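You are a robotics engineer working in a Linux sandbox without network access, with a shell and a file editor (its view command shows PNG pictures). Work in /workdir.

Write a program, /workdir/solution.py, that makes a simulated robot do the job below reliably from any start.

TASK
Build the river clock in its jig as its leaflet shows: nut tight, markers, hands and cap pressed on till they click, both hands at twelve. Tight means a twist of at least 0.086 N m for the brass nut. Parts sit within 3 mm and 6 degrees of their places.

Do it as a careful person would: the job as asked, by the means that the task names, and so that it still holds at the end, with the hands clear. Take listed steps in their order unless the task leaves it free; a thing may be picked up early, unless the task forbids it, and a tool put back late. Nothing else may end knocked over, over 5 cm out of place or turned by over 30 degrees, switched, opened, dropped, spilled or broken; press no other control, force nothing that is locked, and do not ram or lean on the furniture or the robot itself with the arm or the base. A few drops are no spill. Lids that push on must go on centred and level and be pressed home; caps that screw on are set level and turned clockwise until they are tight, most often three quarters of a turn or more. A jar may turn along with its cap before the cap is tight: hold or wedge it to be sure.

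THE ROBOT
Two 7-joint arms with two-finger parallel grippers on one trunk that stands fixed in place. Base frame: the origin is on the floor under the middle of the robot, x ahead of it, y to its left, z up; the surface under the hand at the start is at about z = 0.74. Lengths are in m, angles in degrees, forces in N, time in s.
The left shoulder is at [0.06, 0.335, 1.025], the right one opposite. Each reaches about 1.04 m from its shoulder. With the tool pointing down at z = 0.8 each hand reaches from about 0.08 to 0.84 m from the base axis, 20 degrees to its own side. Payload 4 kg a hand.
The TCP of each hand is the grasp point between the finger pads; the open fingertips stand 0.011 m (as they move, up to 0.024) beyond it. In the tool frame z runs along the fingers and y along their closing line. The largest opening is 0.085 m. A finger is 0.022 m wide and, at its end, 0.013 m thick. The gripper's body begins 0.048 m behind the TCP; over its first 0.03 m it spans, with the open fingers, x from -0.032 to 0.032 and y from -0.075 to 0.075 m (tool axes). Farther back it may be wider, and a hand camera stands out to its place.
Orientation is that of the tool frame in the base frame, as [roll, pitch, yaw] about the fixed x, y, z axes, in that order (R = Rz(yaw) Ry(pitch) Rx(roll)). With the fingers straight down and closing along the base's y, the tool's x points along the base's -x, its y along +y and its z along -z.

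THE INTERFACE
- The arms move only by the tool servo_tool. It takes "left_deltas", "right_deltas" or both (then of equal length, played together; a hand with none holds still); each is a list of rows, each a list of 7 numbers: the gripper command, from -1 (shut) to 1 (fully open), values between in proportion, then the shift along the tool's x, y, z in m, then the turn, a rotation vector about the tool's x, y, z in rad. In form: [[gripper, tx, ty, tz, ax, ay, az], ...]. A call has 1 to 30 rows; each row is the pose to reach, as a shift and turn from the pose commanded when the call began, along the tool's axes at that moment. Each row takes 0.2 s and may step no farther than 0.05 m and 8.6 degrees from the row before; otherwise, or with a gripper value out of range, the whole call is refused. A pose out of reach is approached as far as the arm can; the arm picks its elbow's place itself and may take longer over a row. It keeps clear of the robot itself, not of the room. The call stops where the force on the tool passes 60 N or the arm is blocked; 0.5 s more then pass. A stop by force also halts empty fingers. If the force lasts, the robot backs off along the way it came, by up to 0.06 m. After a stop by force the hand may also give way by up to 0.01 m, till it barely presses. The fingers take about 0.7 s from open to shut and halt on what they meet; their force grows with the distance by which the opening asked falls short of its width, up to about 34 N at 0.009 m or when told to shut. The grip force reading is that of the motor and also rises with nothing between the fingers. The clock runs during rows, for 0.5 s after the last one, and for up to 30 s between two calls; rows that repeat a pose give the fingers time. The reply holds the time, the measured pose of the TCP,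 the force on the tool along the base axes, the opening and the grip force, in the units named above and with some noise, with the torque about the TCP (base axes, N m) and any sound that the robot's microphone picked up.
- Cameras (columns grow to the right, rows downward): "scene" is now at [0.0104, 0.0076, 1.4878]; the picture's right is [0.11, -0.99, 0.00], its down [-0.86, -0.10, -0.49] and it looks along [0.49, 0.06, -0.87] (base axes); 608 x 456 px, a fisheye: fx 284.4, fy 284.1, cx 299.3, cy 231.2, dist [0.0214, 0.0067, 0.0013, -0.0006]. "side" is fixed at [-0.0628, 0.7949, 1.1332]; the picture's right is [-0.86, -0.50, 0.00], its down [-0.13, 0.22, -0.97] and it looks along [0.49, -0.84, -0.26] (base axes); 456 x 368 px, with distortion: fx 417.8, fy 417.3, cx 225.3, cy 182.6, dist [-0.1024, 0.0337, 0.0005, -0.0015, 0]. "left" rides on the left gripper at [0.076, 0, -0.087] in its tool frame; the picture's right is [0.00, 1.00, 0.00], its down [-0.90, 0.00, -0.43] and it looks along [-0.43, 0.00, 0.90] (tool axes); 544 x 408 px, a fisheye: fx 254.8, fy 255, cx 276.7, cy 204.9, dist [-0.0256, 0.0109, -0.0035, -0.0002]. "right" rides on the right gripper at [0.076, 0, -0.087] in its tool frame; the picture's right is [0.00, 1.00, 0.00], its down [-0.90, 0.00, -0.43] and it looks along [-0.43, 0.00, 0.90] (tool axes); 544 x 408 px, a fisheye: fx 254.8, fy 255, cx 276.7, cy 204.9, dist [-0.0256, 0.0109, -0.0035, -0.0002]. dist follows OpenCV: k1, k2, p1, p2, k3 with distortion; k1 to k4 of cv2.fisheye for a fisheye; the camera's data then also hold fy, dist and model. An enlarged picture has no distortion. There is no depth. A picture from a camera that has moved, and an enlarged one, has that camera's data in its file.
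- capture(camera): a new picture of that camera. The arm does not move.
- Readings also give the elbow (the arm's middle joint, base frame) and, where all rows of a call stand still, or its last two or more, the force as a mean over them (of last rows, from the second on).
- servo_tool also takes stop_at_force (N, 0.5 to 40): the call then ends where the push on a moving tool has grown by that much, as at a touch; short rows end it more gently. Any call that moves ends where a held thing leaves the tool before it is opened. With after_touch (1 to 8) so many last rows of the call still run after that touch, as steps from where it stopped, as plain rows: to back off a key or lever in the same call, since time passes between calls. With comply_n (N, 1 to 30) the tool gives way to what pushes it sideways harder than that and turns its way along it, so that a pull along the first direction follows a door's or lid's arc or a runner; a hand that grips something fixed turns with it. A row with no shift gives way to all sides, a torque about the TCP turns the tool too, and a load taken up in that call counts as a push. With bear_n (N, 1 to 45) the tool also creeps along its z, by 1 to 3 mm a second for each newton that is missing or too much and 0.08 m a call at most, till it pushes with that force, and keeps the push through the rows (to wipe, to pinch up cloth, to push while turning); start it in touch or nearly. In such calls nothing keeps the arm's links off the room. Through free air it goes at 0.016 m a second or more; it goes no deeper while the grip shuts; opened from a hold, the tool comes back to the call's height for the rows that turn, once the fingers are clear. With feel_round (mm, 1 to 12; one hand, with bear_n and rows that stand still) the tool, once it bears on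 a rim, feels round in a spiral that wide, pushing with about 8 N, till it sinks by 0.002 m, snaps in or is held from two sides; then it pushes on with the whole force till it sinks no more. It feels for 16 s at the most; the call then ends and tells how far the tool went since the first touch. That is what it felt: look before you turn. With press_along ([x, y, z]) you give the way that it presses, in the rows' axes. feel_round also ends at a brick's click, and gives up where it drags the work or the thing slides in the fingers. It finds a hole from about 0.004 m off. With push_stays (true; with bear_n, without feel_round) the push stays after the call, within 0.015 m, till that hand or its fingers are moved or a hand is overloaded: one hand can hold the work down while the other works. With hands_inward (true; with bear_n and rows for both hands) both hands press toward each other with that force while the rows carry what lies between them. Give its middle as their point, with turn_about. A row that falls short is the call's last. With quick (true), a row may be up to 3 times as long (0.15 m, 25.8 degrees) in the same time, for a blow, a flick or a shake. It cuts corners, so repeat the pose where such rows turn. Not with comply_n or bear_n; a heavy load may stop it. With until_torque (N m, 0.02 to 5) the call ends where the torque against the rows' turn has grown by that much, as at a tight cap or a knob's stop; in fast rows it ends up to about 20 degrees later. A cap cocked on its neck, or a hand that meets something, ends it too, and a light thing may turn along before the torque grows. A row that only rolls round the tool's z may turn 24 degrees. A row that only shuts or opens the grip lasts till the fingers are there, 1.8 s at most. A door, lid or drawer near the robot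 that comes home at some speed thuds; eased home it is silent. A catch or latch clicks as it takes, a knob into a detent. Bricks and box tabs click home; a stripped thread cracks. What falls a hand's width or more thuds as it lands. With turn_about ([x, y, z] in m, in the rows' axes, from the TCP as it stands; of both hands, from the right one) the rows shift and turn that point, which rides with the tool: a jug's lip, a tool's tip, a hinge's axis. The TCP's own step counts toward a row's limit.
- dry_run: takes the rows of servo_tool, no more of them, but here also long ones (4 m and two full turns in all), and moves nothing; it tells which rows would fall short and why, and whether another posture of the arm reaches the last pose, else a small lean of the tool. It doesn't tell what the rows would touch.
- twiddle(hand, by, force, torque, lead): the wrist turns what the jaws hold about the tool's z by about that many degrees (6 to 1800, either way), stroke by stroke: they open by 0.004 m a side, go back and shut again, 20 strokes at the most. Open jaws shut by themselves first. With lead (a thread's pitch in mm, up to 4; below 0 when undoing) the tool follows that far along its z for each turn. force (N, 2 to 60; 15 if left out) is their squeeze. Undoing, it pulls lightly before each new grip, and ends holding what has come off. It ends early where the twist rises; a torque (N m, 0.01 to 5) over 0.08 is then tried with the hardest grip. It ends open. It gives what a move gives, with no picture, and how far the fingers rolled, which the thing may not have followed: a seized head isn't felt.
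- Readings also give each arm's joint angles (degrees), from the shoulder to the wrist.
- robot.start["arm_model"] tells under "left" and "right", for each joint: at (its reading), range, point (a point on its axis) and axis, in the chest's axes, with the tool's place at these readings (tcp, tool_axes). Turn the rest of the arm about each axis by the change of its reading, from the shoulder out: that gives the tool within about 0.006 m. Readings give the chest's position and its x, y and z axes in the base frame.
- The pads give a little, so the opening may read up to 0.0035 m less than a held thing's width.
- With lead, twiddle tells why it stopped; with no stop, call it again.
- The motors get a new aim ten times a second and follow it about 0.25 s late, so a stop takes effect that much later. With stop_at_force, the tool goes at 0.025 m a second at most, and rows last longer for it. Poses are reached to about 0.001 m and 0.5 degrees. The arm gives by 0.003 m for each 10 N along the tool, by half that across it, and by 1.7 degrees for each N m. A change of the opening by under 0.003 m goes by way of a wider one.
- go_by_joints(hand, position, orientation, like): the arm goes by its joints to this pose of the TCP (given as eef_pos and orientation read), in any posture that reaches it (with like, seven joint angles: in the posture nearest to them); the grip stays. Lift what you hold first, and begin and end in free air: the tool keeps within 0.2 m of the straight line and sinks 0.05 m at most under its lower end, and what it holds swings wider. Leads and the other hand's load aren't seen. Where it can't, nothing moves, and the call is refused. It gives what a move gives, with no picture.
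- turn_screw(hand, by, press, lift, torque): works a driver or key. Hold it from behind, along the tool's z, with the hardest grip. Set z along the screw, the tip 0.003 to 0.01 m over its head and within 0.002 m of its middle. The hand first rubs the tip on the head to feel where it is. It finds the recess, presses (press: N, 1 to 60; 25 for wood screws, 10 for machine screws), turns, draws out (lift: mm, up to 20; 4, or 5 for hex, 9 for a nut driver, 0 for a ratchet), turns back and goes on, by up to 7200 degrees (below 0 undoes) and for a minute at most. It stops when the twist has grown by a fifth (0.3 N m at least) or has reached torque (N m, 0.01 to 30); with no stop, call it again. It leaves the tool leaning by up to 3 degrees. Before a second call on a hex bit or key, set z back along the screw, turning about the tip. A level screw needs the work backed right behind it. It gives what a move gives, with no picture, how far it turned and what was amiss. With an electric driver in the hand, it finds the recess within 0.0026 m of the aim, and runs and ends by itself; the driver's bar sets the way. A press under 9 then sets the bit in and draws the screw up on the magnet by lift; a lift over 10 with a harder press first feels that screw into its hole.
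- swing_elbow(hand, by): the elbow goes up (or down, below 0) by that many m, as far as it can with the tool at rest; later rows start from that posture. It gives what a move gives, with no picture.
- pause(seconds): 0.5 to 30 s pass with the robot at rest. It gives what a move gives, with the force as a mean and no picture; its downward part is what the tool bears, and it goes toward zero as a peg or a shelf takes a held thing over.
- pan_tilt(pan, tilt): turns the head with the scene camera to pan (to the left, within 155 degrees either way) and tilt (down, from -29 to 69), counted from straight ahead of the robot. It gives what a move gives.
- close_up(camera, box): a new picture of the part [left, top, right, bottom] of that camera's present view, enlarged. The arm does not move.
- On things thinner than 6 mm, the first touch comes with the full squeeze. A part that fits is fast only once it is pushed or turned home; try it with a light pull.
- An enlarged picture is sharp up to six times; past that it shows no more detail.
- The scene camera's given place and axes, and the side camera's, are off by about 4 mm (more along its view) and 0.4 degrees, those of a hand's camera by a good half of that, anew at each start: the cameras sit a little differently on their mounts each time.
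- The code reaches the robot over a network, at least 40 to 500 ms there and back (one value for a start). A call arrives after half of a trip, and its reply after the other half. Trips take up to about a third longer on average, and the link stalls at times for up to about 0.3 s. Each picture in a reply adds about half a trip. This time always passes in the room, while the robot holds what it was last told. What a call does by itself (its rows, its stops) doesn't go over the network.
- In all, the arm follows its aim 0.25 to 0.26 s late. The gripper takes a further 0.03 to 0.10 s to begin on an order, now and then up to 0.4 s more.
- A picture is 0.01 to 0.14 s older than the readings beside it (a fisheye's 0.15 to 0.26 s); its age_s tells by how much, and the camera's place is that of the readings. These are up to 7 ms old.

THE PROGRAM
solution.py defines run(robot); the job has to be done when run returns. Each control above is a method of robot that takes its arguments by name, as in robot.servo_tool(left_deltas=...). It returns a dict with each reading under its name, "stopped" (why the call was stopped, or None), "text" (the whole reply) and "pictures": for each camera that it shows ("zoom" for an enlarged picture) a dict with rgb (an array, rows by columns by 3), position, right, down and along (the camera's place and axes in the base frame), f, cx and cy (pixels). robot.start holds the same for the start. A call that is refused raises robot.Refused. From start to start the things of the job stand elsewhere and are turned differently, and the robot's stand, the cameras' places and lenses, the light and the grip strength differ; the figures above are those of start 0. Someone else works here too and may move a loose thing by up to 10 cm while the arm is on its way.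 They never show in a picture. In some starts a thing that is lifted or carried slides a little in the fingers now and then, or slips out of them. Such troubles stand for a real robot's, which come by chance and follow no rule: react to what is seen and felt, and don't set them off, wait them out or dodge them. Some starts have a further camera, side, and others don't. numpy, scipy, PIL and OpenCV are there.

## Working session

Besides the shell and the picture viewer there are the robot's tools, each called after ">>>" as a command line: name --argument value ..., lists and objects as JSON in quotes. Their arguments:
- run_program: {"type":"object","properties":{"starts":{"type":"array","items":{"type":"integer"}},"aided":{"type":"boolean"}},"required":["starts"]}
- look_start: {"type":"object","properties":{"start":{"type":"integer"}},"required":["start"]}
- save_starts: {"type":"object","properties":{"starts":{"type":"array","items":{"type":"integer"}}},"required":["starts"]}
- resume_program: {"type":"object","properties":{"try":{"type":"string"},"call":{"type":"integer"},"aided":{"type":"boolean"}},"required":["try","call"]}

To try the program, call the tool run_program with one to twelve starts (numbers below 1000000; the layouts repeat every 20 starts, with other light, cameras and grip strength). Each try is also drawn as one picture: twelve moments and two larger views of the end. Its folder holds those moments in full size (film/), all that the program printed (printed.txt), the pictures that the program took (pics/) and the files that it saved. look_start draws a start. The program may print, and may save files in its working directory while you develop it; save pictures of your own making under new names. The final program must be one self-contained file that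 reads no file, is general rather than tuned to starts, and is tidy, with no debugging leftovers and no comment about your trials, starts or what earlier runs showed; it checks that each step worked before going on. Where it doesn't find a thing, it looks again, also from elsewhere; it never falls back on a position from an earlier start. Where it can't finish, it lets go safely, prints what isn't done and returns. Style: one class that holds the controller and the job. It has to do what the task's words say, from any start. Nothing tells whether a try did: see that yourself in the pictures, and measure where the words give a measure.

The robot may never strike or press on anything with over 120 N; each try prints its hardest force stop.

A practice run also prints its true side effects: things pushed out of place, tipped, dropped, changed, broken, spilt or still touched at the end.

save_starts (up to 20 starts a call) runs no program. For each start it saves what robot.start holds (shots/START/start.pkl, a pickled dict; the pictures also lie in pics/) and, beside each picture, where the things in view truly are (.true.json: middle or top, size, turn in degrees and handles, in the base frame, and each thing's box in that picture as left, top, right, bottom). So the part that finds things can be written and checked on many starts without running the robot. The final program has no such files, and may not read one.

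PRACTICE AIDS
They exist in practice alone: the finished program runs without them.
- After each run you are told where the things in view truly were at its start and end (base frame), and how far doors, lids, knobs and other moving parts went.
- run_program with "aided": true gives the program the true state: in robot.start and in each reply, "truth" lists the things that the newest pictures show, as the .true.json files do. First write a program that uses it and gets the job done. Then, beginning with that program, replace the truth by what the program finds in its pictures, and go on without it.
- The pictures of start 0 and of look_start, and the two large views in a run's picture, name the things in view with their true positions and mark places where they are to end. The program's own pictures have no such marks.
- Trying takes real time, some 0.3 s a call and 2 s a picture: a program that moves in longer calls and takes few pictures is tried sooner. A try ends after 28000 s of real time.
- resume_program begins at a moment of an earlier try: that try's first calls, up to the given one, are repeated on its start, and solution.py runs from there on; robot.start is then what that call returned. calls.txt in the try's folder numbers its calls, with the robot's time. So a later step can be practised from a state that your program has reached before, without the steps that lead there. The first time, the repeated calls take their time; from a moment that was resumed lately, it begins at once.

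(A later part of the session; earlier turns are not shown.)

```bash
cd /workdir; sed -n 1,620p dev/clock.py
```

```text
"""Build the river clock in its jig, step by step as its leaflet shows.

The left hand sets the movement and the dial, the right hand all the small parts. Things are
first spotted in a top view of the bench, then measured by fitting their outlines to close-ups
of a hand camera, and at last set home by touch. A part that slips out of the fingers is found
by what has changed in the pictures, stood up again and then set like any other.

Lengths are in m and angles in degrees. The pose of a thing is [x, y, z, yaw]; the yaw of the
jig and of the dial points to twelve o'clock. The yaw of a tool is that of its x axis.
"""

import itertools
from contextlib import suppress
from functools import partial
from types import SimpleNamespace

import cv2
import numpy as np
from scipy import ndimage, signal
from scipy.optimize import linear_sum_assignment
from scipy.spatial.transform import Rotation

MM = 0.001
UP = np.array([0.0, 0.0, 1.0])
TRIES = 12

# The robot.
FULL_OPENING = 0.085
CAMERA_PLACE = np.array([0.076, 0.0, -0.087])
CAMERA_TURN = Rotation.from_euler("zy", [90, -25.5], degrees=True)
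INWARD = {"left": -90, "right": 90}
PARKING = {"left": (0.4, 0.52, 1.04), "right": (0.45, -0.27, 1.04)}
ELBOW_UP = [10, 15, 0, 95, 0, 70, 90]
SHOULDER, UPPER_ARM, FOREARM, WRIST = np.array([0.06, -0.335, 1.025]), 0.421, 0.314, 0.31
ELBOW_BOUND = -0.33
LEAN_YAW, LEAST_LEAN, MOST_LEAN = 124, -20, 66

# Heights of the bench and of what stands on it.
BENCH = 0.74
BOARD = BENCH + 8 * MM
HOLDER = BENCH + 14 * MM
TRAY = BENCH + 16 * MM
POCKET = BENCH + 49 * MM
RISER = BENCH + 50 * MM
POSTS = BENCH + 68 * MM
FACE = BENCH + 86 * MM
THREAD_TOP = BENCH + 95 * MM
SHAFT_TIP = BENCH + 113 * MM
CRUISE = BENCH + 175 * MM

# Sizes of the large parts.
CASE_WIDTH, CASE_HEIGHT, BUSH_WIDTH = 56 * MM, 16 * MM, 8 * MM
DIAL_RADIUS, DIAL_THICKNESS, HOUR_RADIUS = 90 * MM, 18 * MM, 63 * MM
JIG_BERTH = 0.135
CLASP_GAP, CLASP_LEAN, CLASP_FORCE = 35 * MM, 22, 12
PIN_ROOM = 1.5 * MM
NUT_TORQUE, NUT_LEAD = 0.13, 1.0
PRESS_FORCE, PINCH_LEAN = 17, 10

# The least score of an outline that counts as found; the cosine of a tilt that counts as upright.
FOUND = 0.25
STANDS = 0.94


def small_part(looks, tilts, blade=(), **millimetres):
    """Describe a small part. Its origin lies under its head or hub, on its axis.

    looks: its length, width (mm), brightness and redness in a top view of its tray
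    tilts: those at which it may come to rest after a fall
    blade: half width, shoulder and tip of a clock hand (mm)
    radius, wall, bore: the shape of its head or hub; top: its height with chamfer or dome
    socket: radius of the hole in its underside
    stem, shank: length and radius of a marker's stem
    seat: height of its origin over the bench once it is home
    bite: height of the gripping fingertips over its origin
    entry: how near to its seat it must be to have found its hole or shaft
    """
    sizes = {"bore": 0, "socket": millimetres.get("bore", 0), "stem": 0, "shank": 0,
             "top": millimetres["wall"], **millimetres}
    part = SimpleNamespace(looks=np.array(looks), tilts=tilts, blade=np.array(blade) * MM,
                           **{name: size * MM for name, size in sizes.items()})
    part.seat += BENCH
    part.thin = part.wall < 4 * MM
    part.middle = np.array([part.blade[2] - part.radius if blade else 0, 0,
                            part.top - part.stem]) / 2
    return part


RING, PEG, BLADE, DOME = range(0, 91, 18), range(0, 181, 18), range(-30, 31, 15), (0, 90, 162)
RUBBER = small_part((27, 26, -0.5, 0.13), RING, radius=14, wall=3, bore=4.25,
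                    seat=65, bite=-6, entry=12)
STEEL = small_part((23.5, 23, 0.6, 0.2), RING, radius=11.5, wall=2, bore=4.25,
                   seat=86, bite=-5, entry=7)
NUT = small_part((21, 19, 0.3, 1.3), RING, radius=9.4, wall=6, bore=4.25,
                 seat=88, bite=-2.5, entry=9)
BRASS = small_part((17.5, 16.5, 0.45, 1.15), PEG, radius=8, wall=5.5, top=7, stem=10, shank=4.6,
                   seat=86, bite=0.8, entry=6.8)
MAPLE = small_part((14.5, 13, 0.75, 0.53), PEG, radius=6, wall=5.5, top=7, stem=10, shank=3.3,
                   seat=86, bite=0.8, entry=6.8)
HOUR = small_part((45, 16, 0.9, 0.2), BLADE, (5.3, 29, 37.8), radius=6.7, wall=6.5, bore=2.8,
                  seat=95.3, bite=1, entry=4)
MINUTE = small_part((58, 16, 0.9, 0.2), BLADE, (3.9, 43, 51.5), radius=6.7, wall=6.5, bore=2.0,
                    seat=102.2, bite=1, entry=4)
CAP = small_part((14.5, 13, 0.45, 1.1), DOME, radius=6.3, wall=6.3, top=8, socket=1.3,
                 seat=108.3, bite=0.8, entry=3)


def without(parts, part):
    """A list of parts with one less of a kind."""
    index = [kind is part for kind in parts].index(True)
    return parts[:index] + parts[index + 1:]


# --- Geometry ------------------------------------------------------------------------------------

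def tool(yaw, lean=0):
    """The orientation of a tool whose fingers point down, and by a lean toward its camera."""
    return Rotation.from_euler("xyz", [180, -lean, yaw], degrees=True)


def yaw_of(turn):
    return turn.as_euler("xyz", degrees=True)[2]


def lean_of(turn):
    return -turn.as_euler("xyz", degrees=True)[1]


def yawed(angle):
    return Rotation.from_euler("z", angle, degrees=True)


def tumbled(yaw, tilt):
    """The orientation of a part whose top is tilted toward its yaw."""
    return Rotation.from_euler("ZY", [yaw, tilt], degrees=True)


def toward(angle):
    return yawed(angle).apply([1.0, 0.0, 0.0])


def bearing(vector):
    return float(np.degrees(np.arctan2(vector[1], vector[0])))


def wrap(angle, period=360):
    return (angle + period / 2) % period - period / 2


def unit(vector):
    return vector / np.linalg.norm(vector)


def at(point, z):
    """The point at another height."""
    return np.array([point[0], point[1], z])


def apart(a, b):
    """The level distance between two points."""
    return float(np.hypot(a[0] - b[0], a[1] - b[1]))


def outside(point, low, high):
    """The level distance of a point from the rectangle between two corners."""
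    return apart(point, np.clip(point[:2], low, high))


def through(eye, point, z):
    """Where the line of sight from an eye through a point reaches a height."""
    return eye + (point - eye) * (z - eye[2]) / (point[..., 2:] - eye[2])


def fingertip(opening):
    """How far the fingertips stand beyond the TCP at an opening."""
    return np.sqrt(0.057 ** 2 - (opening / 2 - 0.0055) ** 2) - 0.0324


def line(hand, corners, step):
    """Evenly spaced tool poses along some others; the wrist turns the way that it has room for."""
    middle, poses = np.array([180, 0, INWARD[hand] / 2]), []
    for (start, first), (end, last) in zip(corners, corners[1:]):
        a, b = (middle + wrap(turn.as_euler("xyz", degrees=True) - middle) for turn in (first, last))
        count = int(max(np.linalg.norm(end - start) / step, np.linalg.norm(b - a) / 7)) + 1
        poses += [(start + (end - start) * share,
                   Rotation.from_euler("xyz", a + (b - a) * share, degrees=True))
                  for share in np.arange(1, count + 1) / count]
    return poses


def strain(place, turn):
    """How hard a pose is for the right arm: too far, too near, or with an awkward wrist."""
    fingers = turn.apply(UP)
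    span = place - WRIST * fingers - SHOULDER
    length, way = np.linalg.norm(span), unit(span)
    along = min((length ** 2 + UPPER_ARM ** 2 - FOREARM ** 2) / (2 * length), UPPER_ARM)
    elbow = along * way + np.sqrt(UPPER_ARM ** 2 - along ** 2) * unit(UP - way[2] * way)
    bend = np.degrees(np.arccos(unit(span - elbow) @ fingers))
    lean = np.degrees(np.arccos(min(1, -fingers[2])))
    return (max(0, length - 0.71, 0.28 - length) / MM + max(0, bend - 108, min(lean, 42 - bend))
            + max(0, ELBOW_BOUND - 0.01 - SHOULDER[1] - elbow[1]) / MM)


def block(centre, top, radius=0, half=(0, 0), yaw=0, bottom=0):
    """An obstacle: an upright box, widened all round by a radius."""
    return SimpleNamespace(centre=np.array(centre[:2]), top=top, bottom=bottom, radius=radius,
                           half=np.array(half), axes=yawed(yaw).as_matrix()[:2, :2])


# The leaflet stands behind the jig, and the bench ends on the right.
KEEP_OUT = [block((0.84, 0.2), BENCH + 0.25, half=(0.2, 0.3)),
            block((0.5, -0.7), BENCH + 0.8, half=(0.6, 0.23))]


def part_block(part, pose):
    return block(pose[:3] + part.middle[0] * toward(pose[3]), pose[2] + part.top, part.radius,
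                 (part.middle[0], 0), pose[3])


def beside(obstacle, points):
    """The level distance of points from an obstacle, below 0 inside it."""
    out = np.abs((points[..., :2] - obstacle.centre) @ obstacle.axes) - obstacle.half
    return np.linalg.norm(out.clip(0), axis=-1) + out.max(-1).clip(None, 0) - obstacle.radius


def overlap(obstacles, points, margin=0):
    """How deep points lie in the obstacles, with a margin at their sides."""
    z = points[..., 2]
    return np.max([np.min([margin - beside(one, points), one.top - z, z - one.bottom], 0)
                   for one in obstacles], 0).clip(0)


def gripper_hull(gap):
    """Points of the gripper and its camera in tool axes, from the middle between the fingertips."""
    inner = gap / 2 / MM
    sections = [(0, 11, inner, inner + 10), (7, 11, inner, inner + 13), (16, 11, inner, inner + 13),
                (30, 12, inner, inner + 20), (50, 20, 0, inner + 38), (72, 34, 0, 70),
                (100, 40, 0, 70), (140, 48, 0, 60), (200, 50, 0, 50), (270, 55, 0, 55)]
    points = [(x, side * y, -back) for back, deep, near, far in sections for side in (-1, 1)
              for x in (-deep, 0, deep) for y in np.linspace(near, far, 3)]
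    points += itertools.product((70, 100), (-30, 0, 30), (-90, -130, -180))
    return np.array(points) * MM


# --- Outlines: rows of a point and the direction of the edge there, in a thing's own frame -------

def arc(radius, z, centre=(0, 0), first=0, last=360, count=40):
    angle = np.radians(first + (last - first) * (np.arange(count) + 0.5) / count)
    cos, sin, zero = np.cos(angle), np.sin(angle), np.zeros(count)
    points = np.stack([centre[0] + radius * cos, centre[1] + radius * sin, z + zero], 1)
    return np.stack([points, np.stack([-sin, cos, zero], 1)], 1)


def chain(corners, count=8):
    corners = np.array(corners, float)
    share = (np.arange(count)[:, None] + 0.5) / count
    return np.concatenate([
        np.stack([a + (b - a) * share, np.tile(unit(b - a), (count, 1))], 1)
        for a, b in zip(corners, corners[1:])])


def frame(near, far, side, z):
    return chain([(near, -side, z), (far, -side, z), (far, side, z), (near, side, z),
                  (near, -side, z)], 12)


def jig_outline():
    posts = [arc(7 * MM, 67 * MM, (49.5 * MM * x, 49.5 * MM * y), count=10)
             for x in (-1, 1) for y in (-1, 1)]
    rims = [frame(-half, half, half, 54 * MM) for half in (28.7 * MM, 37.8 * MM)]
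    return np.concatenate([frame(-99.5 * MM, 80.5 * MM, 85 * MM, 16 * MM), *rims, *posts])


def case_outline(eye):
    """The movement's black case against its ground, as seen from eye."""
    half, chamfer, sides = CASE_WIDTH / 2, 1.5 * MM, []
    for angle in (0, 90, 180, 270):
        z = chamfer if eye @ toward(angle) > half else CASE_HEIGHT - chamfer
        sides.append(chain(yawed(angle).apply([(half, -0.9 * half, z), (half, 0.9 * half, z)]), 16))
    return np.concatenate(sides)


def hole_radius(hour):
    return 3.65 * MM if hour % 3 else 5 * MM


def marker(hour):
    return MAPLE if hour % 3 else BRASS


def dial_outline(marked=False):
    """The round part of the dial's rim, and its holes or the markers in them."""
    edges = [arc(DIAL_RADIUS, 0, first=-150, last=150, count=90)]
    for hour in range(12):
        radius, z = (marker(hour).radius, 3 * MM) if marked else (hole_radius(hour), 0)
        edges.append(arc(radius, z, HOUR_RADIUS * toward(-30 * hour), count=8))
    return np.concatenate(edges)


def blade_outline(part):
    half, shoulder, tip = part.blade
    corners = [(part.radius, half), (shoulder, half), (tip, 0), (shoulder, -half),
               (part.radius, -half)]
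    return chain([(*corner, 3 * MM) for corner in corners])


def part_outline(part, eye):
    """An upright small part as seen from eye."""
    if part.blade.size:
        edges = [arc(part.radius, part.wall, count=24), blade_outline(part)]
    else:
        near = bearing(eye)
        edges = [arc(part.radius, part.wall, first=near + 90, last=near + 270, count=24),
                 arc(part.radius, 0, first=near - 90, last=near + 90, count=16)]
    if part.bore:
        edges.append(arc(part.bore, part.wall, count=16))
    return np.concatenate(edges)


def solids(part):
    """Points that span each convex piece of a small part, about its middle."""
    profiles = [[(part.radius, 0), (part.radius, part.wall),
                 (part.radius + part.wall - part.top, part.top)]]
    if part.stem:
        profiles.append([(part.shank, 0), (part.shank, MM - part.stem),
                         (part.shank - MM, -part.stem)])
    pieces = [np.concatenate([arc(*ring, count=24) for ring in rings]) for rings in profiles]
    if part.blade.size:
        pieces.append(blade_outline(part))
    return [piece[:, 0] - part.middle for piece in pieces]


def finger_outline(opening):
    """The pads' ends in the tool frame."""
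    inner, z, half = opening / 2 - 0.4 * MM, fingertip(opening) - 2.5 * MM, 11 * MM
    outer = inner + 7.5 * MM
    return np.concatenate([
        chain([(half, side * outer, z - 5 * MM), (half, side * outer, z), (half, side * inner, z),
               (-half, side * inner, z), (-half, side * inner, z - 18 * MM)])
        for side in (-1, 1)])


# --- Pictures ------------------------------------------------------------------------------------

def project(view, points):
    """The pixels of points in a close-up."""
    ray = (points - view.origin) @ view.axes
    return (view.centre + view.f * ray[..., :2] / np.maximum(ray[..., 2:], MM)).astype("f4")


def placed(outline, poses):
    """Both ends of every small piece of an outline, for every pose."""
    x, y, z = np.moveaxis(np.stack([outline[:, 0], outline[:, 0] + outline[:, 1] * MM], 1), -1, 0)
    yaw = np.radians(poses[:, 3, None, None])
    cos, sin = np.cos(yaw), np.sin(yaw)
    turned = np.stack([cos * x - sin * y, sin * x + cos * y, z + 0 * yaw], -1)
    return turned + poses[:, None, None, :3]


def edge_tensor(view, blur):
    """The squares of a picture's gradients, at a blur in pixels."""
    blur = max(1.2, blur)
    soft = cv2.GaussianBlur(np.log(view.rgb.astype("f4") + 12), (0, 0), blur)
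    du, dv = (cv2.Sobel(soft, -1, *order, scale=blur / 8) for order in ((1, 0), (0, 1)))
    return np.dstack([(du * du).mean(2), (du * dv).mean(2), (dv * dv).mean(2)])


def edge_scores(view, tensor, outline, poses):
    """How well the picture's edges run along the outline, for every pose."""
    ends = project(view, placed(outline, poses))
    way = ends[:, :, 1] - ends[:, :, 0]
    u, v = np.moveaxis(way / (np.linalg.norm(way, axis=-1, keepdims=True) + 1e-9), -1, 0)
    sample = cv2.remap(tensor, np.ascontiguousarray(ends[:, :, 0]), None, cv2.INTER_LINEAR)
    uu, uv, vv = np.moveaxis(sample, -1, 0)
    along = uu * u * u + 2 * uv * u * v + vv * v * v
    across, along = np.sqrt(np.abs(uu + vv - along)), np.sqrt(np.abs(along))
    return (across / (across + 0.06) - along / (along + 0.06)).mean(1)


def fit(view, outline, guess, spans, step):
    """The pose within spans of a guess at which an outline fits a view best, and its score."""
    best, spans = np.array(guess, float), np.array(spans, float)
    pixels = view.f / ((best[:3] + outline[:, 0].mean(0) - view.origin) @ view.axes[:, 2])
    scale = np.array([1, 1, 1, np.degrees(1 / np.hypot(*outline[:, 0, :2].T).max())])
    while True:
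        tensor = edge_tensor(view, 0.7 * step * pixels)
        counts = np.ceil(spans / (step * scale) - 1e-6).astype(int)
        grid = np.array(list(itertools.product(*(range(-n, n + 1) for n in counts))))
        poses = best + grid * step * scale
        batches = np.array_split(poses, len(poses) * len(outline) // 100000 + 1)
        scores = np.concatenate([edge_scores(view, tensor, outline, batch) for batch in batches])
        best = poses[scores.argmax()]
        if step * pixels < 0.5 or step < 0.1 * MM:
            return best, float(scores.max())
        spans, step = (spans > 0) * scale * step, step / 2


def fit_solid(view, outline_from, guess, spans, step):
    """Like fit, for an outline that depends on where in the thing's frame it is seen from."""
    def outline(pose):
        return outline_from(yawed(-pose[3]).apply(view.origin - pose[:3]))

    rough, _ = fit(view, outline(np.array(guess)), guess, spans, step)
    finer = np.where(np.array(spans) > 0, [step, step, step, 3], 0)
    return fit(view, outline(rough), rough, finer, step / 2)


def colour_bins(rgb):
    """The brightness and hues of pixels, as indices into a palette."""
    red, green, blue = np.moveaxis(np.log(rgb + 12.0), -1, 0)
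    bins = [(green - 2.4) * 8, (red - green + 1) * 24, (blue - green + 2.4) * 14]
    return tuple(one.astype(int).clip(0, 47) for one in bins)


def palette(rgb):
    """How common each colour is among some pixels."""
    counts = np.zeros((48, 48, 48))
    np.add.at(counts, colour_bins(rgb), 1)
    return ndimage.gaussian_filter(counts / counts.sum(), (2, 0.8, 1))


def facing(view, point, down, half, step):
    """What a view shows within half of a point, square to the line of sight, a step a pixel."""
    sight, count = unit(point - view.origin), int(half / step)
    axes = np.array([np.cross(down, sight), down, sight]).T
    rows, columns = np.mgrid[-count:count + 1, -count:count + 1] * step
    points = point + np.dstack([columns, rows]) @ axes[:, :2].T
    pixels = view.f * step / np.linalg.norm(point - view.origin)
    soft = cv2.GaussianBlur(view.rgb, (0, 0), max(0.3, 0.4 * pixels))
    rgb = cv2.remap(soft, project(view, points), None, cv2.INTER_LINEAR,
                    borderMode=cv2.BORDER_REPLICATE)
    return SimpleNamespace(rgb=rgb, points=points, axes=axes)


def silhouette(pieces, axes, half, step):
    """The share of each pixel that convex pieces cover when they are seen along some axes."""
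    count = int(half / step)
    mask = np.zeros((2 * count + 1, 2 * count + 1), "u1")
    for piece in pieces:
        corners = cv2.convexHull((16 * (count + piece @ axes[:, :2] / step)).astype("i4"))
        cv2.fillConvexPoly(mask, corners, 255, cv2.LINE_AA, 4)
    return mask.astype("f4") / 255


def part_mask(part, pieces, axes, half, step):
    """The silhouette of a small part's pieces without the mouth of its bore."""
    mask = silhouette(pieces, axes, half, step)
    radius, z = (part.bore, part.wall) if axes[2, 2] < 0 else (part.socket, 0)
    if radius and abs(axes[2, 2]) > 0.3:
        mask *= 1 - silhouette([arc(radius, z)[:, 0] - part.middle], axes, half, step)
    return mask


def part_palette(view, part, pose):
    """The colours of an upright part's head or hub in a view."""
    middle = pose[:3] + yawed(pose[3]).apply(part.middle)
    sizes = (0.035, 0.3 * MM)
    patch = facing(view, middle, unit(np.cross(middle - view.origin, [1, 0, 0])), *sizes)
    mask = part_mask(part, solids(part)[:1], yawed(-pose[3]).as_matrix() @ patch.axes, *sizes)
    return palette(patch.rgb[cv2.erode(mask, np.ones((5, 5))) > 0.9])


def edge_ways(picture):
    """The direction of a picture's edges, as a unit vector at twice its angle, and their strength."""
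    soft = cv2.GaussianBlur(picture, (0, 0), 1)
    du, dv = (np.atleast_3d(cv2.Sobel(soft, -1, *order, scale=1 / 8)) for order in ((1, 0), (0, 1)))
    doubled = np.dstack([(du * du - dv * dv).mean(2), (2 * du * dv).mean(2)])
    square = np.linalg.norm(doubled, axis=2, keepdims=True)
    return doubled / (square + 1e-12), np.sqrt(square)


def covered(view, points, known):
    """Which points are in line of sight with known parts, given as pairs with their poses."""
    hidden = np.zeros(points.shape[:-1], bool)
    for part, pose in known:
        behind = through(view.origin, points, pose[2] + part.top / 2)
        hidden |= beside(part_block(part, pose), behind) < 3 * MM
    return hidden


def fit_tumbled(views, part, colours, guess, known):
    """How a small part of some colours lies near a guess of its middle, from two views.

    Its silhouette is matched with the edges and the colours of both views at once. They are turned
    so that the part has to be in the same row in both.
    """
    def features(view, common):
        patch = facing(view, guess, down, size + span, step)
        own, other = (shares[colour_bins(patch.rgb)] for shares in (colours + 1e-6, common))
        ways, strength = edge_ways(np.log(patch.rgb.astype("f4") + 12))
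        likeness = (own - other) / (own + other) * colours.any()
        patch.layers = np.dstack([ways * strength / (strength + 0.01), likeness]).astype("f4")
        patch.layers[covered(view, patch.points, known)] = 0
        return patch

    def match(yaw, tilt):
        turn, maps, edges, hues = tumbled(yaw, tilt), [], [], []
        for patch in patches:
            mask = part_mask(part, pieces, turn.as_matrix().T @ patch.axes, size, step)
            ways, strength = edge_ways(mask)
            length, area = strength * step / MM, 0.2 * mask * (step / MM) ** 2
            template = np.dstack([ways * length, area]).astype("f4")
            agreement = signal.fftconvolve(patch.layers, template[::-1, ::-1], "valid", (0, 1))
            maps.append(agreement.sum(2) - 0.15 * length.sum())
            edges.append(agreement[..., :2].sum(2) / length.sum())
            hues.append(agreement[..., 2] / area.sum())
        slack = int(MM / step)
        rows = sum(ndimage.maximum_filter1d(one.max(1), 2 * slack + 1) for one in maps)
        near = np.abs(np.arange(len(rows)) - rows.argmax())[:, None] <= slack
        spots, slopes, score = [], [], 0
        for view, patch, one, edge, hue in zip(views, patches, maps, edges, hues):
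            peak = np.unravel_index(np.where(near, one, -np.inf).argmax(), one.shape)
            score += (edge[peak] + 0.2 * min(0, hue[peak])) / 2
            spot = patch.points[tuple(np.add(peak, len(mask) // 2))]
            spots.append(through(view.origin, spot, guess[2]))
            slopes.append((view.origin - spot) / (view.origin - spot)[2])
        gap, closing = spots[0] - spots[1], slopes[0] - slopes[1]
        middle = np.mean(spots, 0) - (gap @ closing) / (closing @ closing) * np.mean(slopes, 0)
        return SimpleNamespace(evidence=rows.max(), score=score, yaw=yaw, tilt=tilt,
                               middle=middle, origin=middle - turn.apply(part.middle),
                               up=turn.apply(UP))

    pieces, commons = solids(part), [palette(view.rgb[::3, ::3]) for view in views]
    size = np.linalg.norm(np.concatenate(pieces), axis=1).max() + 3 * MM
    turns = [(yaw, tilt) for tilt in part.tilts for yaw in range(0, 360, 10 if part.blade.size else 15)
             if tilt % 180 or part.blade.size or not yaw]
    for step, span in ((0.8 * MM, 0.022), (0.4 * MM, 4 * MM), (0.3 * MM, 3 * MM)):
        down = unit(np.cross(*(guess - view.origin for view in views)))
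        patches = [features(view, common) for view, common in zip(views, commons)]
        found = max((match(*turn) for turn in turns), key=lambda one: one.evidence + one.up[2])
        guess = found.middle
        if span < 0.01:
            turns = list(itertools.product(found.yaw + np.arange(-8, 9, 4),
                                           found.tilt + np.arange(-12, 13, 6)))
    return found


def top_view(views, z):
    """The views joined to a picture of the bench at one height, 1 mm a pixel, and its points."""
    x, y = np.meshgrid(np.arange(0.27, 0.78, MM), np.arange(-0.46, 0.54, MM), indexing="ij")
    points = np.stack([x, y, np.full_like(x, z)], -1)
    picture, nearest = np.zeros(points.shape, "f4"), np.ones(x.shape)
    for view in views:
        pixels = project(view, points)
        middle = (np.array(view.rgb.shape[1::-1]) - 1) / 2
        off_middle = np.abs(pixels / middle - 1).max(-1)
        better = off_middle < nearest
        picture[better] = cv2.remap(view.rgb, pixels, None, cv2.INTER_LINEAR)[better]
        nearest[better] = off_middle[better]
    return picture + 1, points


def blobs(mask, picture, points, least, most):
    """The patches of a mask with an area (square mm) between two bounds, the largest first."""
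    labels, _ = ndimage.label(ndimage.binary_opening(mask, np.ones((4, 4))))
    found = []
    for number, box in enumerate(ndimage.find_objects(labels), 1):
        inside = labels[box] == number
        if least <= inside.sum() <= most:
            spots = points[box][inside]
            middle, sides, angle = cv2.minAreaRect((spots[:, :2] / MM).astype("f4"))
            found.append(SimpleNamespace(
                area=len(spots), centre=at(np.array(middle) * MM, spots[0, 2]),
                length=max(sides) + 1, width=min(sides) + 1,
                yaw=wrap(angle + 90 * (sides[1] > sides[0]), 180),
                colour=picture[box][inside].mean(0)))
    return sorted(found, key=lambda blob: -blob.area)


def best_view(views, point):
    """The view that has a point nearest to its middle."""
    return min(views, key=lambda view: np.abs(
        project(view, point) / view.rgb.shape[1::-1] - 0.5).max())


def spot_jig(views):
    """The jig's rough pose, from its two red pins; None if it isn't seen."""
    picture, points = top_view(views, RISER)
    red, green, blue = np.moveaxis(picture, -1, 0)
    pins = blobs((red > 2.2 * green) & (red > 2.2 * blue), picture, points, 30, 900)
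    for a, b in itertools.combinations(pins[:6], 2):
        if 0.04 < apart(a.centre, b.centre) < 0.065:
            yaw = wrap(bearing(a.centre - b.centre) + 90, 180)
            guess = at((a.centre + b.centre) / 2 + 84 * MM * toward(yaw), BENCH)
            pose, score = fit(best_view(views, guess), jig_outline(), [*guess, yaw],
                              [0.015, 0.015, 0, 15], 3 * MM)
            if score > 0.6 * FOUND:
                return pose
    return None


def spot_movement(views, perches):
    """The movement's rough pose, from its black case; None if it isn't seen.

    perches: middle and radius of the places above the bench on which it may stand
    """
    picture, points = top_view(views, BENCH + CASE_HEIGHT / 2)
    soft = cv2.blur(picture, (3, 3))
    most = soft.max(-1)
    dark = (most < 0.6 * np.median(most[most > 2])) & (most < 1.5 * soft.min(-1)) & (most > 2)
    best, least = None, 1.2 * FOUND
    for blob in blobs(dark & ~tray_green(soft), picture, points, 1200, 7000):
        view, guess = best_view(views, blob.centre), at(blob.centre, BENCH)
        for perch, radius in perches:
            place = through(view.origin, blob.centre, perch[2] + CASE_HEIGHT / 2)
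            if apart(place, perch) < radius:
                guess = at(place, perch[2])
        pose, score = fit_solid(view, case_outline, [*guess, blob.yaw], [0.015, 0.015, 0, 45],
                                3 * MM)
        if score > least:
            best, least = pose, score
    return best


def fit_dial(view, guess, span):
    """The pose of the dial's face near a point, whichever way it is turned, and its score."""
    rim, _ = fit(view, arc(DIAL_RADIUS, 0), [*guess, 0], [span, span, 0, 0], 3 * MM)
    return fit(view, dial_outline(), rim, [4 * MM, 4 * MM, 0, 180], 2 * MM)
```

```bash
cd /workdir; sed -n 620,1220p dev/clock.py
```

```text
def spot_dial(views):
    """The rough pose of the dial's face, from its blue river; None if it isn't seen."""
    for ground in (RISER, BENCH):
        picture, points = top_view(views, ground + DIAL_THICKNESS)
        river = picture[..., 2] > 1.25 * picture[..., 0] + 10
        for blob in blobs(river, picture, points, 1500, 15000):
            pose, score = fit_dial(best_view(views, blob.centre), blob.centre, 0.04)
            if score > 0.8 * FOUND:
                return pose
    return None


def tray_green(picture):
    """Which pixels have the green of the trays, in warm light or in cold."""
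    red, green, blue = np.moveaxis(picture, -1, 0)
    return (green > 1.06 * red) & (green > blue) & (green ** 2.0 > 1.22 * red * blue)


def spot_trays(views):
    """The markers' holder and the wider parts board, as obstacles."""
    trays = []
    for top in (HOLDER, BOARD):
        (foot, points), (face, _) = top_view(views, BENCH), top_view(views, top)
        green = np.all([ndimage.binary_fill_holes(tray_green(one)) for one in (foot, face)], 0)
        trays += [block(tray.centre, top, half=np.array([tray.length, tray.width]) * MM / 2,
                        yaw=tray.yaw) for tray in blobs(green, foot, points, 8000, 70000)
                  if (tray.width < 110) == (top == HOLDER)]
    return trays


def unlikeness(part, blob, shade, sizes=3):
    """How unlike a part a patch of a top view is; shade is the colour of the trays there."""
    red, _, blue = np.log(blob.colour / shade)
    looks = [blob.length, blob.width, red, red - blue]
    return np.linalg.norm((looks - part.looks) / [sizes, sizes, 0.3, 0.3])


def spot_changes(view, earlier, known):
    """Patches that a view shows and an earlier one from there didn't, other than known parts."""
    (picture, points), (before, _) = top_view([view], TRAY), top_view([earlier], TRAY)
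    now, then = (cv2.GaussianBlur(np.log(one + 12), (0, 0), 1) for one in (picture, before))
    near = np.ones((3, 3), "u1")
    change = np.maximum(now - cv2.dilate(then, near), cv2.erode(then, near) - now).max(-1)
    mask = (change > 0.12) & ~tray_green(picture) & (picture[..., 1] > 1) & (before[..., 1] > 1)
    mask[mask] = ~covered(view, points[mask], known)
    return blobs(ndimage.binary_closing(mask, near), picture, points, 40, 2500)


def tray_shade(views):
    picture, _ = top_view(views, TRAY)
    return np.median(np.r_[picture[tray_green(picture)], [(70, 100, 80)]], 0)


def spot_parts(views, parts):
    """Pairs of a part and its rough pose, for those of the parts that lie on the green trays.

    The yaw of a round part is the one to grip it with.
    """
    picture, points = top_view(views, TRAY + 4 * MM)
    tray = tray_green(picture)
    found = blobs(ndimage.binary_fill_holes(tray) & ~tray, picture, points, 60, 1500)
    if not found or not parts:
        return []
    shade = tray_shade(views)
    unlike = np.minimum(4, [[unlikeness(part, blob, shade) for blob in found] for part in parts])
    pairs = []
    for row, column in zip(*linear_sum_assignment(unlike ** 2)):
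        part, blob = parts[row], found[column]
        if unlike[row, column] < 4:
            yaw = blob.yaw if part.blade.size else 90 if part.stem else 120
            pairs.append((part, np.r_[at(blob.centre - part.middle[0] * toward(yaw), TRAY), yaw]))
    return pairs


class ClockBuilder:
    """The controller of both arms, and the job."""

    def __init__(self, robot):
        self.robot = robot
        self.state = dict(robot.start)
        self.lens = dict(robot.start["pictures"])
        self.aim = {hand: self.pose(hand) for hand in PARKING}
        self.gap = {hand: FULL_OPENING for hand in PARKING}
        self.shut, self.taken_from = {hand: 0 for hand in PARKING}, {}
        self.width = {hand: 0 for hand in PARKING}
        self.camera_shift = {camera: np.zeros(3) for camera in ("left", "right", "scene")}
        self.jig = self.axis = self.twelve = self.clasp = self.vacated = None
        self.views, self.reference, self.trays = [], [], []
        self.loose = [RUBBER, STEEL, NUT, *[BRASS] * 4, *[MAPLE] * 8, HOUR, MINUTE, CAP]
        self.stock, self.mounted = [], []
        self.colours = {id(part): np.zeros((48, 48, 48)) for part in self.loose}
        self.begin_step()

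    def begin_step(self):
        self.clicks = self.failures = self.examined = 0
        self.home = self.laid = self.in_hand = None
        self.lifted, self.misses = False, []

    # --- Readings and moves ----------------------------------------------------------------------

    def call(self, control, **arguments):
        reply = getattr(self.robot, control)(**arguments)
        self.state.update(reply)
        self.clicks += any(row.startswith("heard") and ("snap" in row or "click" in row)
                           for row in reply["text"].splitlines())
        return reply

    def pose(self, hand):
        turn = Rotation.from_euler("xyz", self.state[f"{hand}_orientation"], degrees=True)
        return np.array(self.state[f"{hand}_eef_pos"]), turn

    def height(self, hand):
        return self.state[f"{hand}_eef_pos"][2]

    def is_shut_on_something(self, hand):
        return self.gap[hand] == self.shut[hand] < self.state[f"{hand}_opening"] - 2 * MM

    def holds(self, hand):
        """Whether the fingers still hold what they took."""
        return (self.is_shut_on_something(hand)
                and abs(self.state[f"{hand}_opening"] - self.width[hand]) < 2.5 * MM)

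    def check_hold(self, hand):
        if not self.holds(hand):
            raise RuntimeError("it slipped out of the fingers")

    def rows(self, hand, poses):
        grip = float(np.clip(2 * self.gap[hand] / FULL_OPENING - 1, -1, 1))
        origin, back = self.aim[hand][0], self.aim[hand][1].inv()
        return {f"{hand}_deltas": [
            [grip, *back.apply(place - origin).tolist(), *(back * turn).as_rotvec().tolist()]
            for place, turn in poses]}

    def follow(self, hand, poses, **options):
        """Lead the tool through poses; False if it was stopped, which only touch may do."""
        for first in range(0, len(poses), 24):
            leg = poses[first:first + 24]
            reply = self.call("servo_tool", **self.rows(hand, leg), **options)
            self.aim[hand] = leg[-1]
            if reply["stopped"] or "out of reach" in reply["text"]:
                self.aim[hand] = self.pose(hand)
                if not (options and reply["stopped"]):
                    raise RuntimeError(f"the {hand} arm: {reply['stopped'] or 'out of reach'}")
                return False
        return True

    def anchor(self, hand, place=None, like=None):
        """Tell the arm its pose in full; after a touch it is only roughly known what it aims at."""
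        place, turn = self.aim[hand][0] if place is None else place, self.aim[hand][1]
        self.call("go_by_joints", hand=hand, position=place.tolist(),
                  orientation=turn.as_euler("xyz", degrees=True).tolist(),
                  like=like or list(self.state[f"{hand}_joint angles"]))
        self.aim[hand] = (place, turn)

    def move(self, hand, place, turn=None, step=0.04, **options):
        end = (np.array(place), self.aim[hand][1] if turn is None else turn)
        return self.follow(hand, line(hand, [self.aim[hand], end], step), **options)

    def shift(self, hand, by, step=0.04, **options):
        return self.move(hand, self.aim[hand][0] + by, step=step, **options)

    def grip(self, hand, gap):
        """Set the fingers to a gap; 0 shuts them with their whole force."""
        self.gap[hand] = gap
        try:
            self.follow(hand, [self.aim[hand]])
        except RuntimeError:  # The robot halts when a thing jumps between the fingers.
            self.follow(hand, [self.aim[hand]] * 3)

    def settle(self, hand, place, turn=None, via=(), step=0.04, **options):
        """Come down on a place ever more slowly, which is how the arm stands most exactly."""
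        turn = self.aim[hand][1] if turn is None else turn
        corners = [self.aim[hand], *via]
        over = np.clip(corners[-1][0][2] - place[2], 0, 22 * MM)
        corners.append((place + over * UP, turn))
        last = [(place + share * over * UP, turn) for share in (0.65, 0.4, 0.2, 0.08, 0)]
        return self.follow(hand, line(hand, corners, step) + last, **options)

    def travel(self, hand, place, turn, gap=None):
        """Go up, across over everything on the bench and down to a place."""
        self.rise(hand, CRUISE)
        self.lean(hand, 0)
        if gap is not None:
            self.gap[hand] = gap
        over = at(place, max(CRUISE, place[2] + 22 * MM))
        if abs(lean_of(turn)) > 5:
            self.move(hand, over, tool(yaw_of(turn)))
            self.lean(hand, lean_of(turn))
        self.settle(hand, place, turn, [(over, turn)])

    def lean(self, hand, lean):
        """Bring the tool to a lean bit by bit, and keep the elbow from swinging out meanwhile."""
        place, turn = self.aim[hand]
        for now in np.linspace(lean_of(turn), lean, int((abs(lean - lean_of(turn)) + 23) / 14))[1:]:
            self.move(hand, place, tool(yaw_of(turn), now))
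            for _ in range(3):
                if self.state[f"{hand}_elbow"][1] < ELBOW_BOUND:
                    shoulder, *others = self.state[f"{hand}_joint angles"]
                    self.anchor(hand, like=[shoulder + 40, *others])

    def rise(self, hand, z):
        """Go straight up to a height, gently at first."""
        place, turn = self.aim[hand]
        if place[2] < z - 5 * MM:
            clear = (at(place, min(z, place[2] + 15 * MM)), turn)
            self.follow(hand, line(hand, [(place, turn), clear], 5.1 * MM)
                        + line(hand, [clear, (at(place, z), turn)], 0.025))
            self.anchor(hand)

    def bring(self, hand, place, turn, low):
        """Carry a thing low over the bench, so it can't fall far, then up beside the jig and on."""
        start = self.aim[hand][0]
        far = [point for point in np.linspace(at(start, low), at(place, low), 40)
               if apart(point, self.jig) > JIG_BERTH and start[2] < low < place[2]]
        self.rise(hand, low if far else place[2])
        via = [(far[-1], turn), (at(far[-1], place[2]), turn)] if far else []
        self.settle(hand, place, turn, via, step=0.02)

    def park(self, hand):
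        place, turn = np.array(PARKING[hand]), tool(INWARD[hand])
        if np.linalg.norm(self.aim[hand][0] - place) > 0.02:
            self.rise(hand, CRUISE)
            self.lean(hand, 0)
            self.move(hand, place, turn)
            if self.state[f"{hand}_joint angles"][0] > 35:
                self.anchor(hand, like=ELBOW_UP)

    def probe(self, hand, depth, force, step=2.5 * MM):
        """Go down by a depth, but no farther than a touch of that force; whether it touched."""
        return not self.shift(hand, -depth * UP, step, stop_at_force=force)

    def bear(self, hand, force, **options):
        """Let the tool sink until it bears on something with a force."""
        place, turn = self.aim[hand]
        way = {"press_along": turn.inv().apply(-UP).tolist()} if abs(lean_of(turn)) > 3 else {}
        if not self.follow(hand, [self.aim[hand]] * 15, bear_n=force, **way, **options) or options:
            place = self.pose(hand)[0]
        self.anchor(hand, at(place, self.height(hand)))

    def descend(self, place, turn):
        """Set the right TCP on a place, at just the right height; False if it met something."""
        for again in range(5):
            if again:
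                self.anchor("right", place + 3 * MM * UP)
            if not self.settle("right", place, turn, stop_at_force=4):
                return False
            if np.linalg.norm((self.pose("right")[0] - place) * [0.4, 0.4, 1]) < 0.8 * MM:
                break
        return True

    def lower(self, hand, place, entry, force=3):
        """Bring the TCP down to within entry of a place, feeling for the way where held up."""
        clicks, start = self.clicks, self.aim[hand][0]
        self.move(hand, at(place, start[2] - 8 * MM), step=3 * MM)
        tries, options = 3, {}
        while self.height(hand) > place[2] + entry and self.clicks == clicks:
            before = self.height(hand)
            self.bear(hand, force, **options)
            self.check_hold(hand)
            held_up = before - self.height(hand) < 2 * MM
            tries -= held_up
            if tries < 0:
                raise RuntimeError("it didn't go down to its seat")
            if held_up and options:
                self.anchor(hand, at(place, self.height(hand) + 2 * MM))
            options = {"feel_round": 3} if held_up else {}

    def take(self, hand, width=None, shut=0):
        """Shut the fingers, fully or to a gap, on a thing, or on a thing of that width."""
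        gap, self.shut[hand] = self.gap[hand], shut
        self.grip(hand, shut)
        self.taken_from[hand] = (self.pose(hand), gap)
        self.width[hand] = width or self.state[f"{hand}_opening"]
        if not self.holds(hand):
            self.grip(hand, gap)
            raise RuntimeError("the fingers missed it")

    def unhand(self):
        """Open fingers that have lost their part and have shut on something else, like the shaft."""
        for hand in PARKING:
            if self.is_shut_on_something(hand) and not self.holds(hand):
                self.grip(hand, self.state[f"{hand}_opening"] + 8 * MM)

    def put_back(self, hand):
        """Set what the hand holds down where it was taken from, and let go."""
        if self.holds(hand):
            (place, turn), gap = self.taken_from[hand]
            self.travel(hand, place + 0.025 * UP, turn)
            self.probe(hand, 0.027, 4)
            self.grip(hand, gap)

    # --- Looking ---------------------------------------------------------------------------------

    def look(self, camera, point, half):
        """A close-up of what lies within half of a point."""
        lens = self.lens[camera]
        if camera == "scene":
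            origin = lens["position"]
            axes = np.array([lens["right"], lens["down"], lens["along"]]).T
        else:
            tcp, turn = self.pose(camera)
            origin, axes = tcp + turn.apply(CAMERA_PLACE), (turn * CAMERA_TURN).as_matrix()
        ray = (point - origin) @ axes
        aside = np.hypot(*ray[:2]) + 1e-9
        middle = [lens["cx"], lens["cy"]] + lens["f"] * np.arctan2(aside, ray[2]) * ray[:2] / aside
        reach = max(30, lens["f"] * half / np.linalg.norm(ray))
        size = np.array(lens["rgb"].shape[1::-1])
        box = np.r_[np.clip(middle - reach, 0, size - 20), np.clip(middle + reach, 20, size)]
        zoom = self.call("close_up", camera=camera, box=box.astype(int).tolist())["pictures"]["zoom"]
        view = SimpleNamespace(
            rgb=zoom["rgb"], f=zoom["f"], centre=np.array([zoom["cx"], zoom["cy"]]),
            axes=np.array([zoom["right"], zoom["down"], zoom["along"]]).T)
        if camera == "scene":
            view.origin = zoom["position"] + self.camera_shift[camera]
        else:
            view.origin = (origin + zoom["position"]) / 2 + turn.apply(self.camera_shift[camera])
            view.tcp = view.origin - turn.apply(CAMERA_PLACE + self.camera_shift[camera])
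            view.in_tool = turn.inv().as_matrix() @ view.axes
        return view

    def look_from(self, hand, eye, yaw, point, half, gap=None):
        """A close-up of a point from the hand's camera, which is brought to eye."""
        self.travel(hand, eye - tool(yaw).apply(CAMERA_PLACE), tool(yaw), gap)
        return self.look(hand, point, half)

    def look_down(self, hand, point, over, half, gap=None):
        return self.look_from(hand, point + over * UP, INWARD[hand], point, half, gap)

    def calibrate(self, hand):
        """Learn from the sight of its own fingers how the hand's camera sits on its mount."""
        shifts = []
        for gap in (0.06, 0.03):
            self.grip(hand, gap)
            tcp, turn = self.pose(hand)
            view = self.look(hand, tcp + turn.apply(0.02 * UP), gap / 2 + 0.02)
            view.origin, view.axes = CAMERA_PLACE, view.in_tool
            pose, score = fit(view, finger_outline(self.state[f"{hand}_opening"]), [0, 0, 0, 0],
                              [8 * MM, 8 * MM, 8 * MM, 0], MM)
            if score > FOUND:
                shifts.append(-pose[:3])
        if not shifts:
            raise RuntimeError(f"the {hand} camera doesn't show its fingers")
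        self.camera_shift[hand] = np.mean(shifts, 0)

    def head_views(self):
        for hand in PARKING:
            self.park(hand)
        self.views = [self.look("scene", np.array([0.48, y, TRAY]), 0.22)
                      for y in (0.34, 0.07, -0.2)]
        return self.views

    def surveys(self, hand):
        """Views of the bench: the last ones, new ones from the head, then some from the hand."""
        yield self.views
        yield self.head_views()
        side = np.sign(PARKING[hand][1])
        yield [self.look_down(hand, np.array([x, 0.05 + side * y, TRAY]), 0.38, 0.2)
               for x, y in ((0.4, 0.25), (0.57, 0.25), (0.57, 0.03), (0.4, 0.03))]

    def rounds(self):
        """Views that can be repeated: the head's, then what the dial hides from the head."""
        self.gap["right"] = 0.03
        yield self.head_views()
        for offset in ((0.06, -0.24, 0.33), (0.15, 0, 0.33)):
            eye = self.jig[:3] + offset
            yield [self.look_from("right", eye, 0, at(eye - [0.06, 0, 0], TRAY), 0.22)]

    # --- The jig and the movement ----------------------------------------------------------------

    def prepare(self):
        """Bring the arms clear of the room and of the head's view, and find the jig."""
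        for hand, place in PARKING.items():
            self.call("go_by_joints", hand=hand, position=list(place),
                      orientation=[180, 0, INWARD[hand]], like=ELBOW_UP)
            self.aim[hand] = self.pose(hand)
        self.call("pan_tilt", pan=6, tilt=58)
        self.lens["scene"] = self.call("capture", camera="scene")["pictures"]["scene"]
        for views in self.surveys("left"):
            rough = spot_jig(views) if views else None
            if rough is None:
                continue
            self.look_down("left", at(rough, POCKET), 0.217, 0.12)
            self.calibrate("left")
            view = self.look("left", at(rough, POCKET), 0.12)
            self.jig, score = fit(view, jig_outline(), rough, [0.025, 0.025, 0, 5], 3 * MM)
            if score > 0.6 * FOUND:
                if views is self.views:
                    self.camera_shift["scene"] += (self.jig - rough)[:3]
                    for view in views:
                        view.origin = view.origin + (self.jig - rough)[:3]
                return
        raise RuntimeError("it isn't to be seen")

    def movement_grip(self, movement, dial):
        """The yaw, width and fingertip height of a grip that has room round the movement."""
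        def room(yaw):
            ends = [movement[:3] + reach * toward(yaw + 90) for reach in np.linspace(-.06, .06, 7)]
            return min(min(apart(end, dial) - DIAL_RADIUS - 0.02,
                           outside(yawed(-self.jig[3]).apply(end - self.jig[:3]),
                                   (-0.1, -0.085), (0.08, 0.085))) for end in ends)

        for yaw in wrap(movement[3], 90) + np.array([-90, 0]):
            if room(yaw) > 0 or movement[2] > BENCH + MM:
                return yaw, CASE_WIDTH, movement[2] + CASE_HEIGHT / 2
        return wrap(bearing(movement - dial) + 90, 180) - 90, BUSH_WIDTH, BENCH + 22 * MM

    def fetch_movement(self):
        """Lift the movement from wherever it stands; return its pose there, or clear of the dial."""
        for views in self.surveys("left"):
            dial = spot_dial(views)
            if dial is None:
                continue
            movement = spot_movement(views, [(dial, DIAL_RADIUS - 0.02),
                                             (at(self.jig, POCKET + 3 * MM), 0.03)])
            if movement is None:
                continue
            self.views = []
            yaw, width, z = self.movement_grip(movement, dial)
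            self.travel("left", movement[:3] + 0.1 * UP, tool(yaw), width + 0.019)
            view = self.look("left", movement[:3] + CASE_HEIGHT * UP, 0.06)
            movement, score = fit_solid(view, case_outline, movement, [0.012, 0.012, 0, 9], 2 * MM)
            if score < 1.2 * FOUND:
                continue
            if width == CASE_WIDTH:
                yaw += wrap(movement[3] - yaw, 90)
            if not self.settle("left", at(movement, z + fingertip(width)), tool(yaw),
                               [(movement[:3] + 0.09 * UP, tool(yaw))], stop_at_force=8):
                raise RuntimeError("the fingers met something on their way down")
            self.take("left", width)
            self.shift("left", 0.022 * UP, step=5 * MM)
            overhang = DIAL_RADIUS + 0.05 - apart(movement, dial)
            if overhang > 0 and movement[2] < BENCH + MM:
                away = overhang * toward(bearing(movement - dial))
                (place, turn), gap = self.taken_from["left"]
                self.taken_from["left"] = ((place + away, turn), gap)
                self.shift("left", away, step=0.01)
                movement[:3] += away
            return movement
        raise RuntimeError("it isn't to be seen")

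    def set_movement(self):
        """Put the movement into its pocket. Only a grip taken on the bench is surely level."""
        self.put_back("left")
        taken = self.fetch_movement()
        (place, turn), gap = self.taken_from["left"]
        drop = place[2] - taken[2]
        if taken[2] > BENCH + MM and self.vacated is not None:
            self.taken_from["left"] = ((self.vacated + (drop - 3 * MM) * UP, turn), gap)
            raise RuntimeError("it has to be gripped anew on the bench")
        self.vacated = taken[:3]
        over = at(self.jig, POSTS + 0.02 + drop)
        self.bring("left", over, yawed(wrap(self.jig[3] - taken[3], 90)) * turn, over[2])
        self.settle("left", at(self.jig, POCKET + 0.018 + drop))
        self.lower("left", at(self.jig, POCKET + drop), 2.5 * MM, 6)
        self.grip("left", gap - 7 * MM)
        self.park("left")

    def check_movement(self):
        self.look_down("right", at(self.jig, POCKET), 0.217, 0.12)
        self.calibrate("right")
        view = self.look("right", at(self.jig, POCKET + CASE_HEIGHT), 0.05)
        movement, score = fit_solid(view, case_outline, [*at(self.jig, POCKET), self.jig[3]],
                                    [8 * MM, 8 * MM, 0, 10], 2 * MM)
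        if score < FOUND or apart(movement, self.jig) > 4.5 * MM:
            raise RuntimeError("it isn't in the pocket")
        self.axis = movement[:3]
        self.reference = [next(self.rounds())]

    # --- The dial --------------------------------------------------------------------------------

    def clasp_side(self, dial):
        """Where the right hand is to bear on the rim, as an angle from twelve o'clock.

        Both hands must keep off the flat and the jig's posts, and within the arms' reach.
        """
        def cost(side):
            fingers = yawed(-self.jig[3]).apply(
                dial[:3] + 0.115 * toward(dial[3] + side) - self.jig[:3])
            room = apart(np.abs(fingers), (49.5 * MM, 49.5 * MM))
            return abs(side + dial[3] + 105) + abs(side + 90) / 2 + 3000 * max(0, 0.06 - room)

        return min(range(-130, -49, 5), key=cost)

    def clasp_pose(self, hand, clasp):
        """The pose of a tool whose open fingers lean against the dial's rim.

        clasp: x and y of the dial, height of the fingertips, bearing of the right hand and
        distance of the fingertips from the middle
        """
        side = clasp[3] + 180 * (hand == "left")
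        turn = tool(side + 180) * Rotation.from_euler("y", CLASP_LEAN, degrees=True)
        tips = clasp[:3] + clasp[4] * toward(side)
        return tips - turn.apply([11 * MM, 0, fingertip(CLASP_GAP)]), turn

    def carry(self, clasps):
        """Lead both hands through clasps."""
        for first in range(0, len(clasps), 30):
            leg = clasps[first:first + 30]
            paths = {hand: [self.clasp_pose(hand, clasp) for clasp in leg] for hand in PARKING}
            reply = self.call("servo_tool", **self.rows("left", paths["left"]),
                              **self.rows("right", paths["right"]))
            if reply["stopped"] or "out of reach" in reply["text"]:
                self.aim = {hand: self.pose(hand) for hand in PARKING}
                raise RuntimeError(f"both arms: {reply['stopped'] or 'out of reach'}")
            self.aim = {hand: paths[hand][-1] for hand in PARKING}
            self.clasp = leg[-1]

    def carry_by(self, step, x=0, y=0, z=0, yaw=0, reach=0):
        """Move both hands as one and let them come to rest."""
        change = np.array([x, y, z, yaw, reach])
        count = int(np.linalg.norm(change * [1, 1, 1, 0.002, 1]) / step) + 1
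        shares = [*np.arange(1, count + 1) / count, 1, 1]
        self.carry([self.clasp + share * change for share in shares])

    def squeeze(self):
        """Bring the hands together until they press on the rim with the right force."""
        for _ in range(8):
            push = np.subtract(self.state["right_ft_force"], self.state["left_ft_force"]) / 2
            missing = CLASP_FORCE - push @ toward(self.clasp[3])
            if abs(missing) < 2.5:
                return
            self.carry_by(1.5 * MM, reach=-np.clip(missing * 0.6 * MM, -3 * MM, 4 * MM))
        raise RuntimeError("the hands don't get hold of it")

    def unclasp(self):
        """Part the hands and lift them. The robot halts once it notices that the dial is gone."""
        for _ in range(3):
            with suppress(RuntimeError):
                self.carry_by(1.5 * MM, reach=DIAL_RADIUS + 8 * MM - self.clasp[4])
                break
        self.carry_by(8 * MM, z=CRUISE - self.clasp[2])
        self.clasp = None

    def fetch_dial(self):
        """Clasp the dial between both hands; return its pose."""
        for views in self.surveys("left"):
            dial = spot_dial(views)
            if dial is None:
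                continue
            self.park("right")
            view = self.look_down("left", dial[:3], 0.217, 0.115, CLASP_GAP)
            dial, score = fit_dial(view, dial[:3], 0.015)
            if score < FOUND:
                continue
            dial[3] = wrap(dial[3])
            self.clasp = np.array([*at(dial, CRUISE), dial[3] + self.clasp_side(dial),
                                   DIAL_RADIUS + 6 * MM])
            for hand in PARKING:
                self.gap[hand] = CLASP_GAP
                self.rise(hand, CRUISE)
                self.settle(hand, *self.clasp_pose(hand, self.clasp))
            tips = max(dial[2] - DIAL_THICKNESS - 6 * MM, BENCH + 11 * MM)
            self.carry_by(0.02, z=dial[2] + 0.02 - CRUISE)
            if apart(self.see_dial(dial, 0.015), dial) > 4.5 * MM:
                raise RuntimeError("it has been moved")
            self.carry_by(5 * MM, z=tips - self.clasp[2])
            self.carry_by(2 * MM, reach=-0.012)
            self.squeeze()
            return dial
        raise RuntimeError("it isn't to be seen")

    def carry_dial(self, dial, goal):
        """Lift the dial higher than the shaft and carry it over a goal; return its pose."""
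        over = np.array([*at(goal, SHAFT_TIP + 0.015 + DIAL_THICKNESS), goal[3]])
        x, y, z, yaw = over - dial
        self.carry_by(4 * MM, z=z)
        self.squeeze()
        self.carry_by(0.01, x, y, yaw=yaw)
        return self.see_dial(over, 0.015)

    def see_dial(self, guess, span):
        """The pose of the dial between the hands."""
        view = self.look("right", guess[:3], 0.13)
        dial, _ = fit(view, dial_outline(), guess, [span, span, 0.012, 6], 3 * MM)
        dial, score = fit(view, dial_outline(), dial, [2 * MM, 2 * MM, 4 * MM, 2], MM)
        if score < 0.5 * FOUND:
            raise RuntimeError("it isn't seen between the hands")
        return dial

    def align_dial(self, dial):
        """Carry the dial over the shaft and turn it like the jig; return its pose."""
        dial = self.carry_dial(dial, [*self.axis, self.jig[3]])
        for _ in range(4):
            x, y, _ = self.axis - dial[:3]
            yaw = self.jig[3] - dial[3]
            if np.hypot(x, y) < MM and abs(yaw) < 0.7:
                break
            self.carry_by(2 * MM, x, y, yaw=yaw)
            dial = self.see_dial(dial + [x, y, 0, yaw], 4 * MM)
        return dial

    def sway_down(self, depth, width, twist):
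        """Lower the dial while it sways through its place from all sides and turns to and fro."""
        rows = np.arange(1, 31 if width else 13)
        swing = np.sin(rows * np.pi / 3)
        self.carry([self.clasp + [*at(width * out * toward(6 * row), -depth * row / len(rows)),
                                  twist * out, 0] for row, out in zip(rows, swing)])

    def lower_dial(self, dial):
        """Bring the dial down, clear of the pins; return its pose and whether it found the thread."""
```

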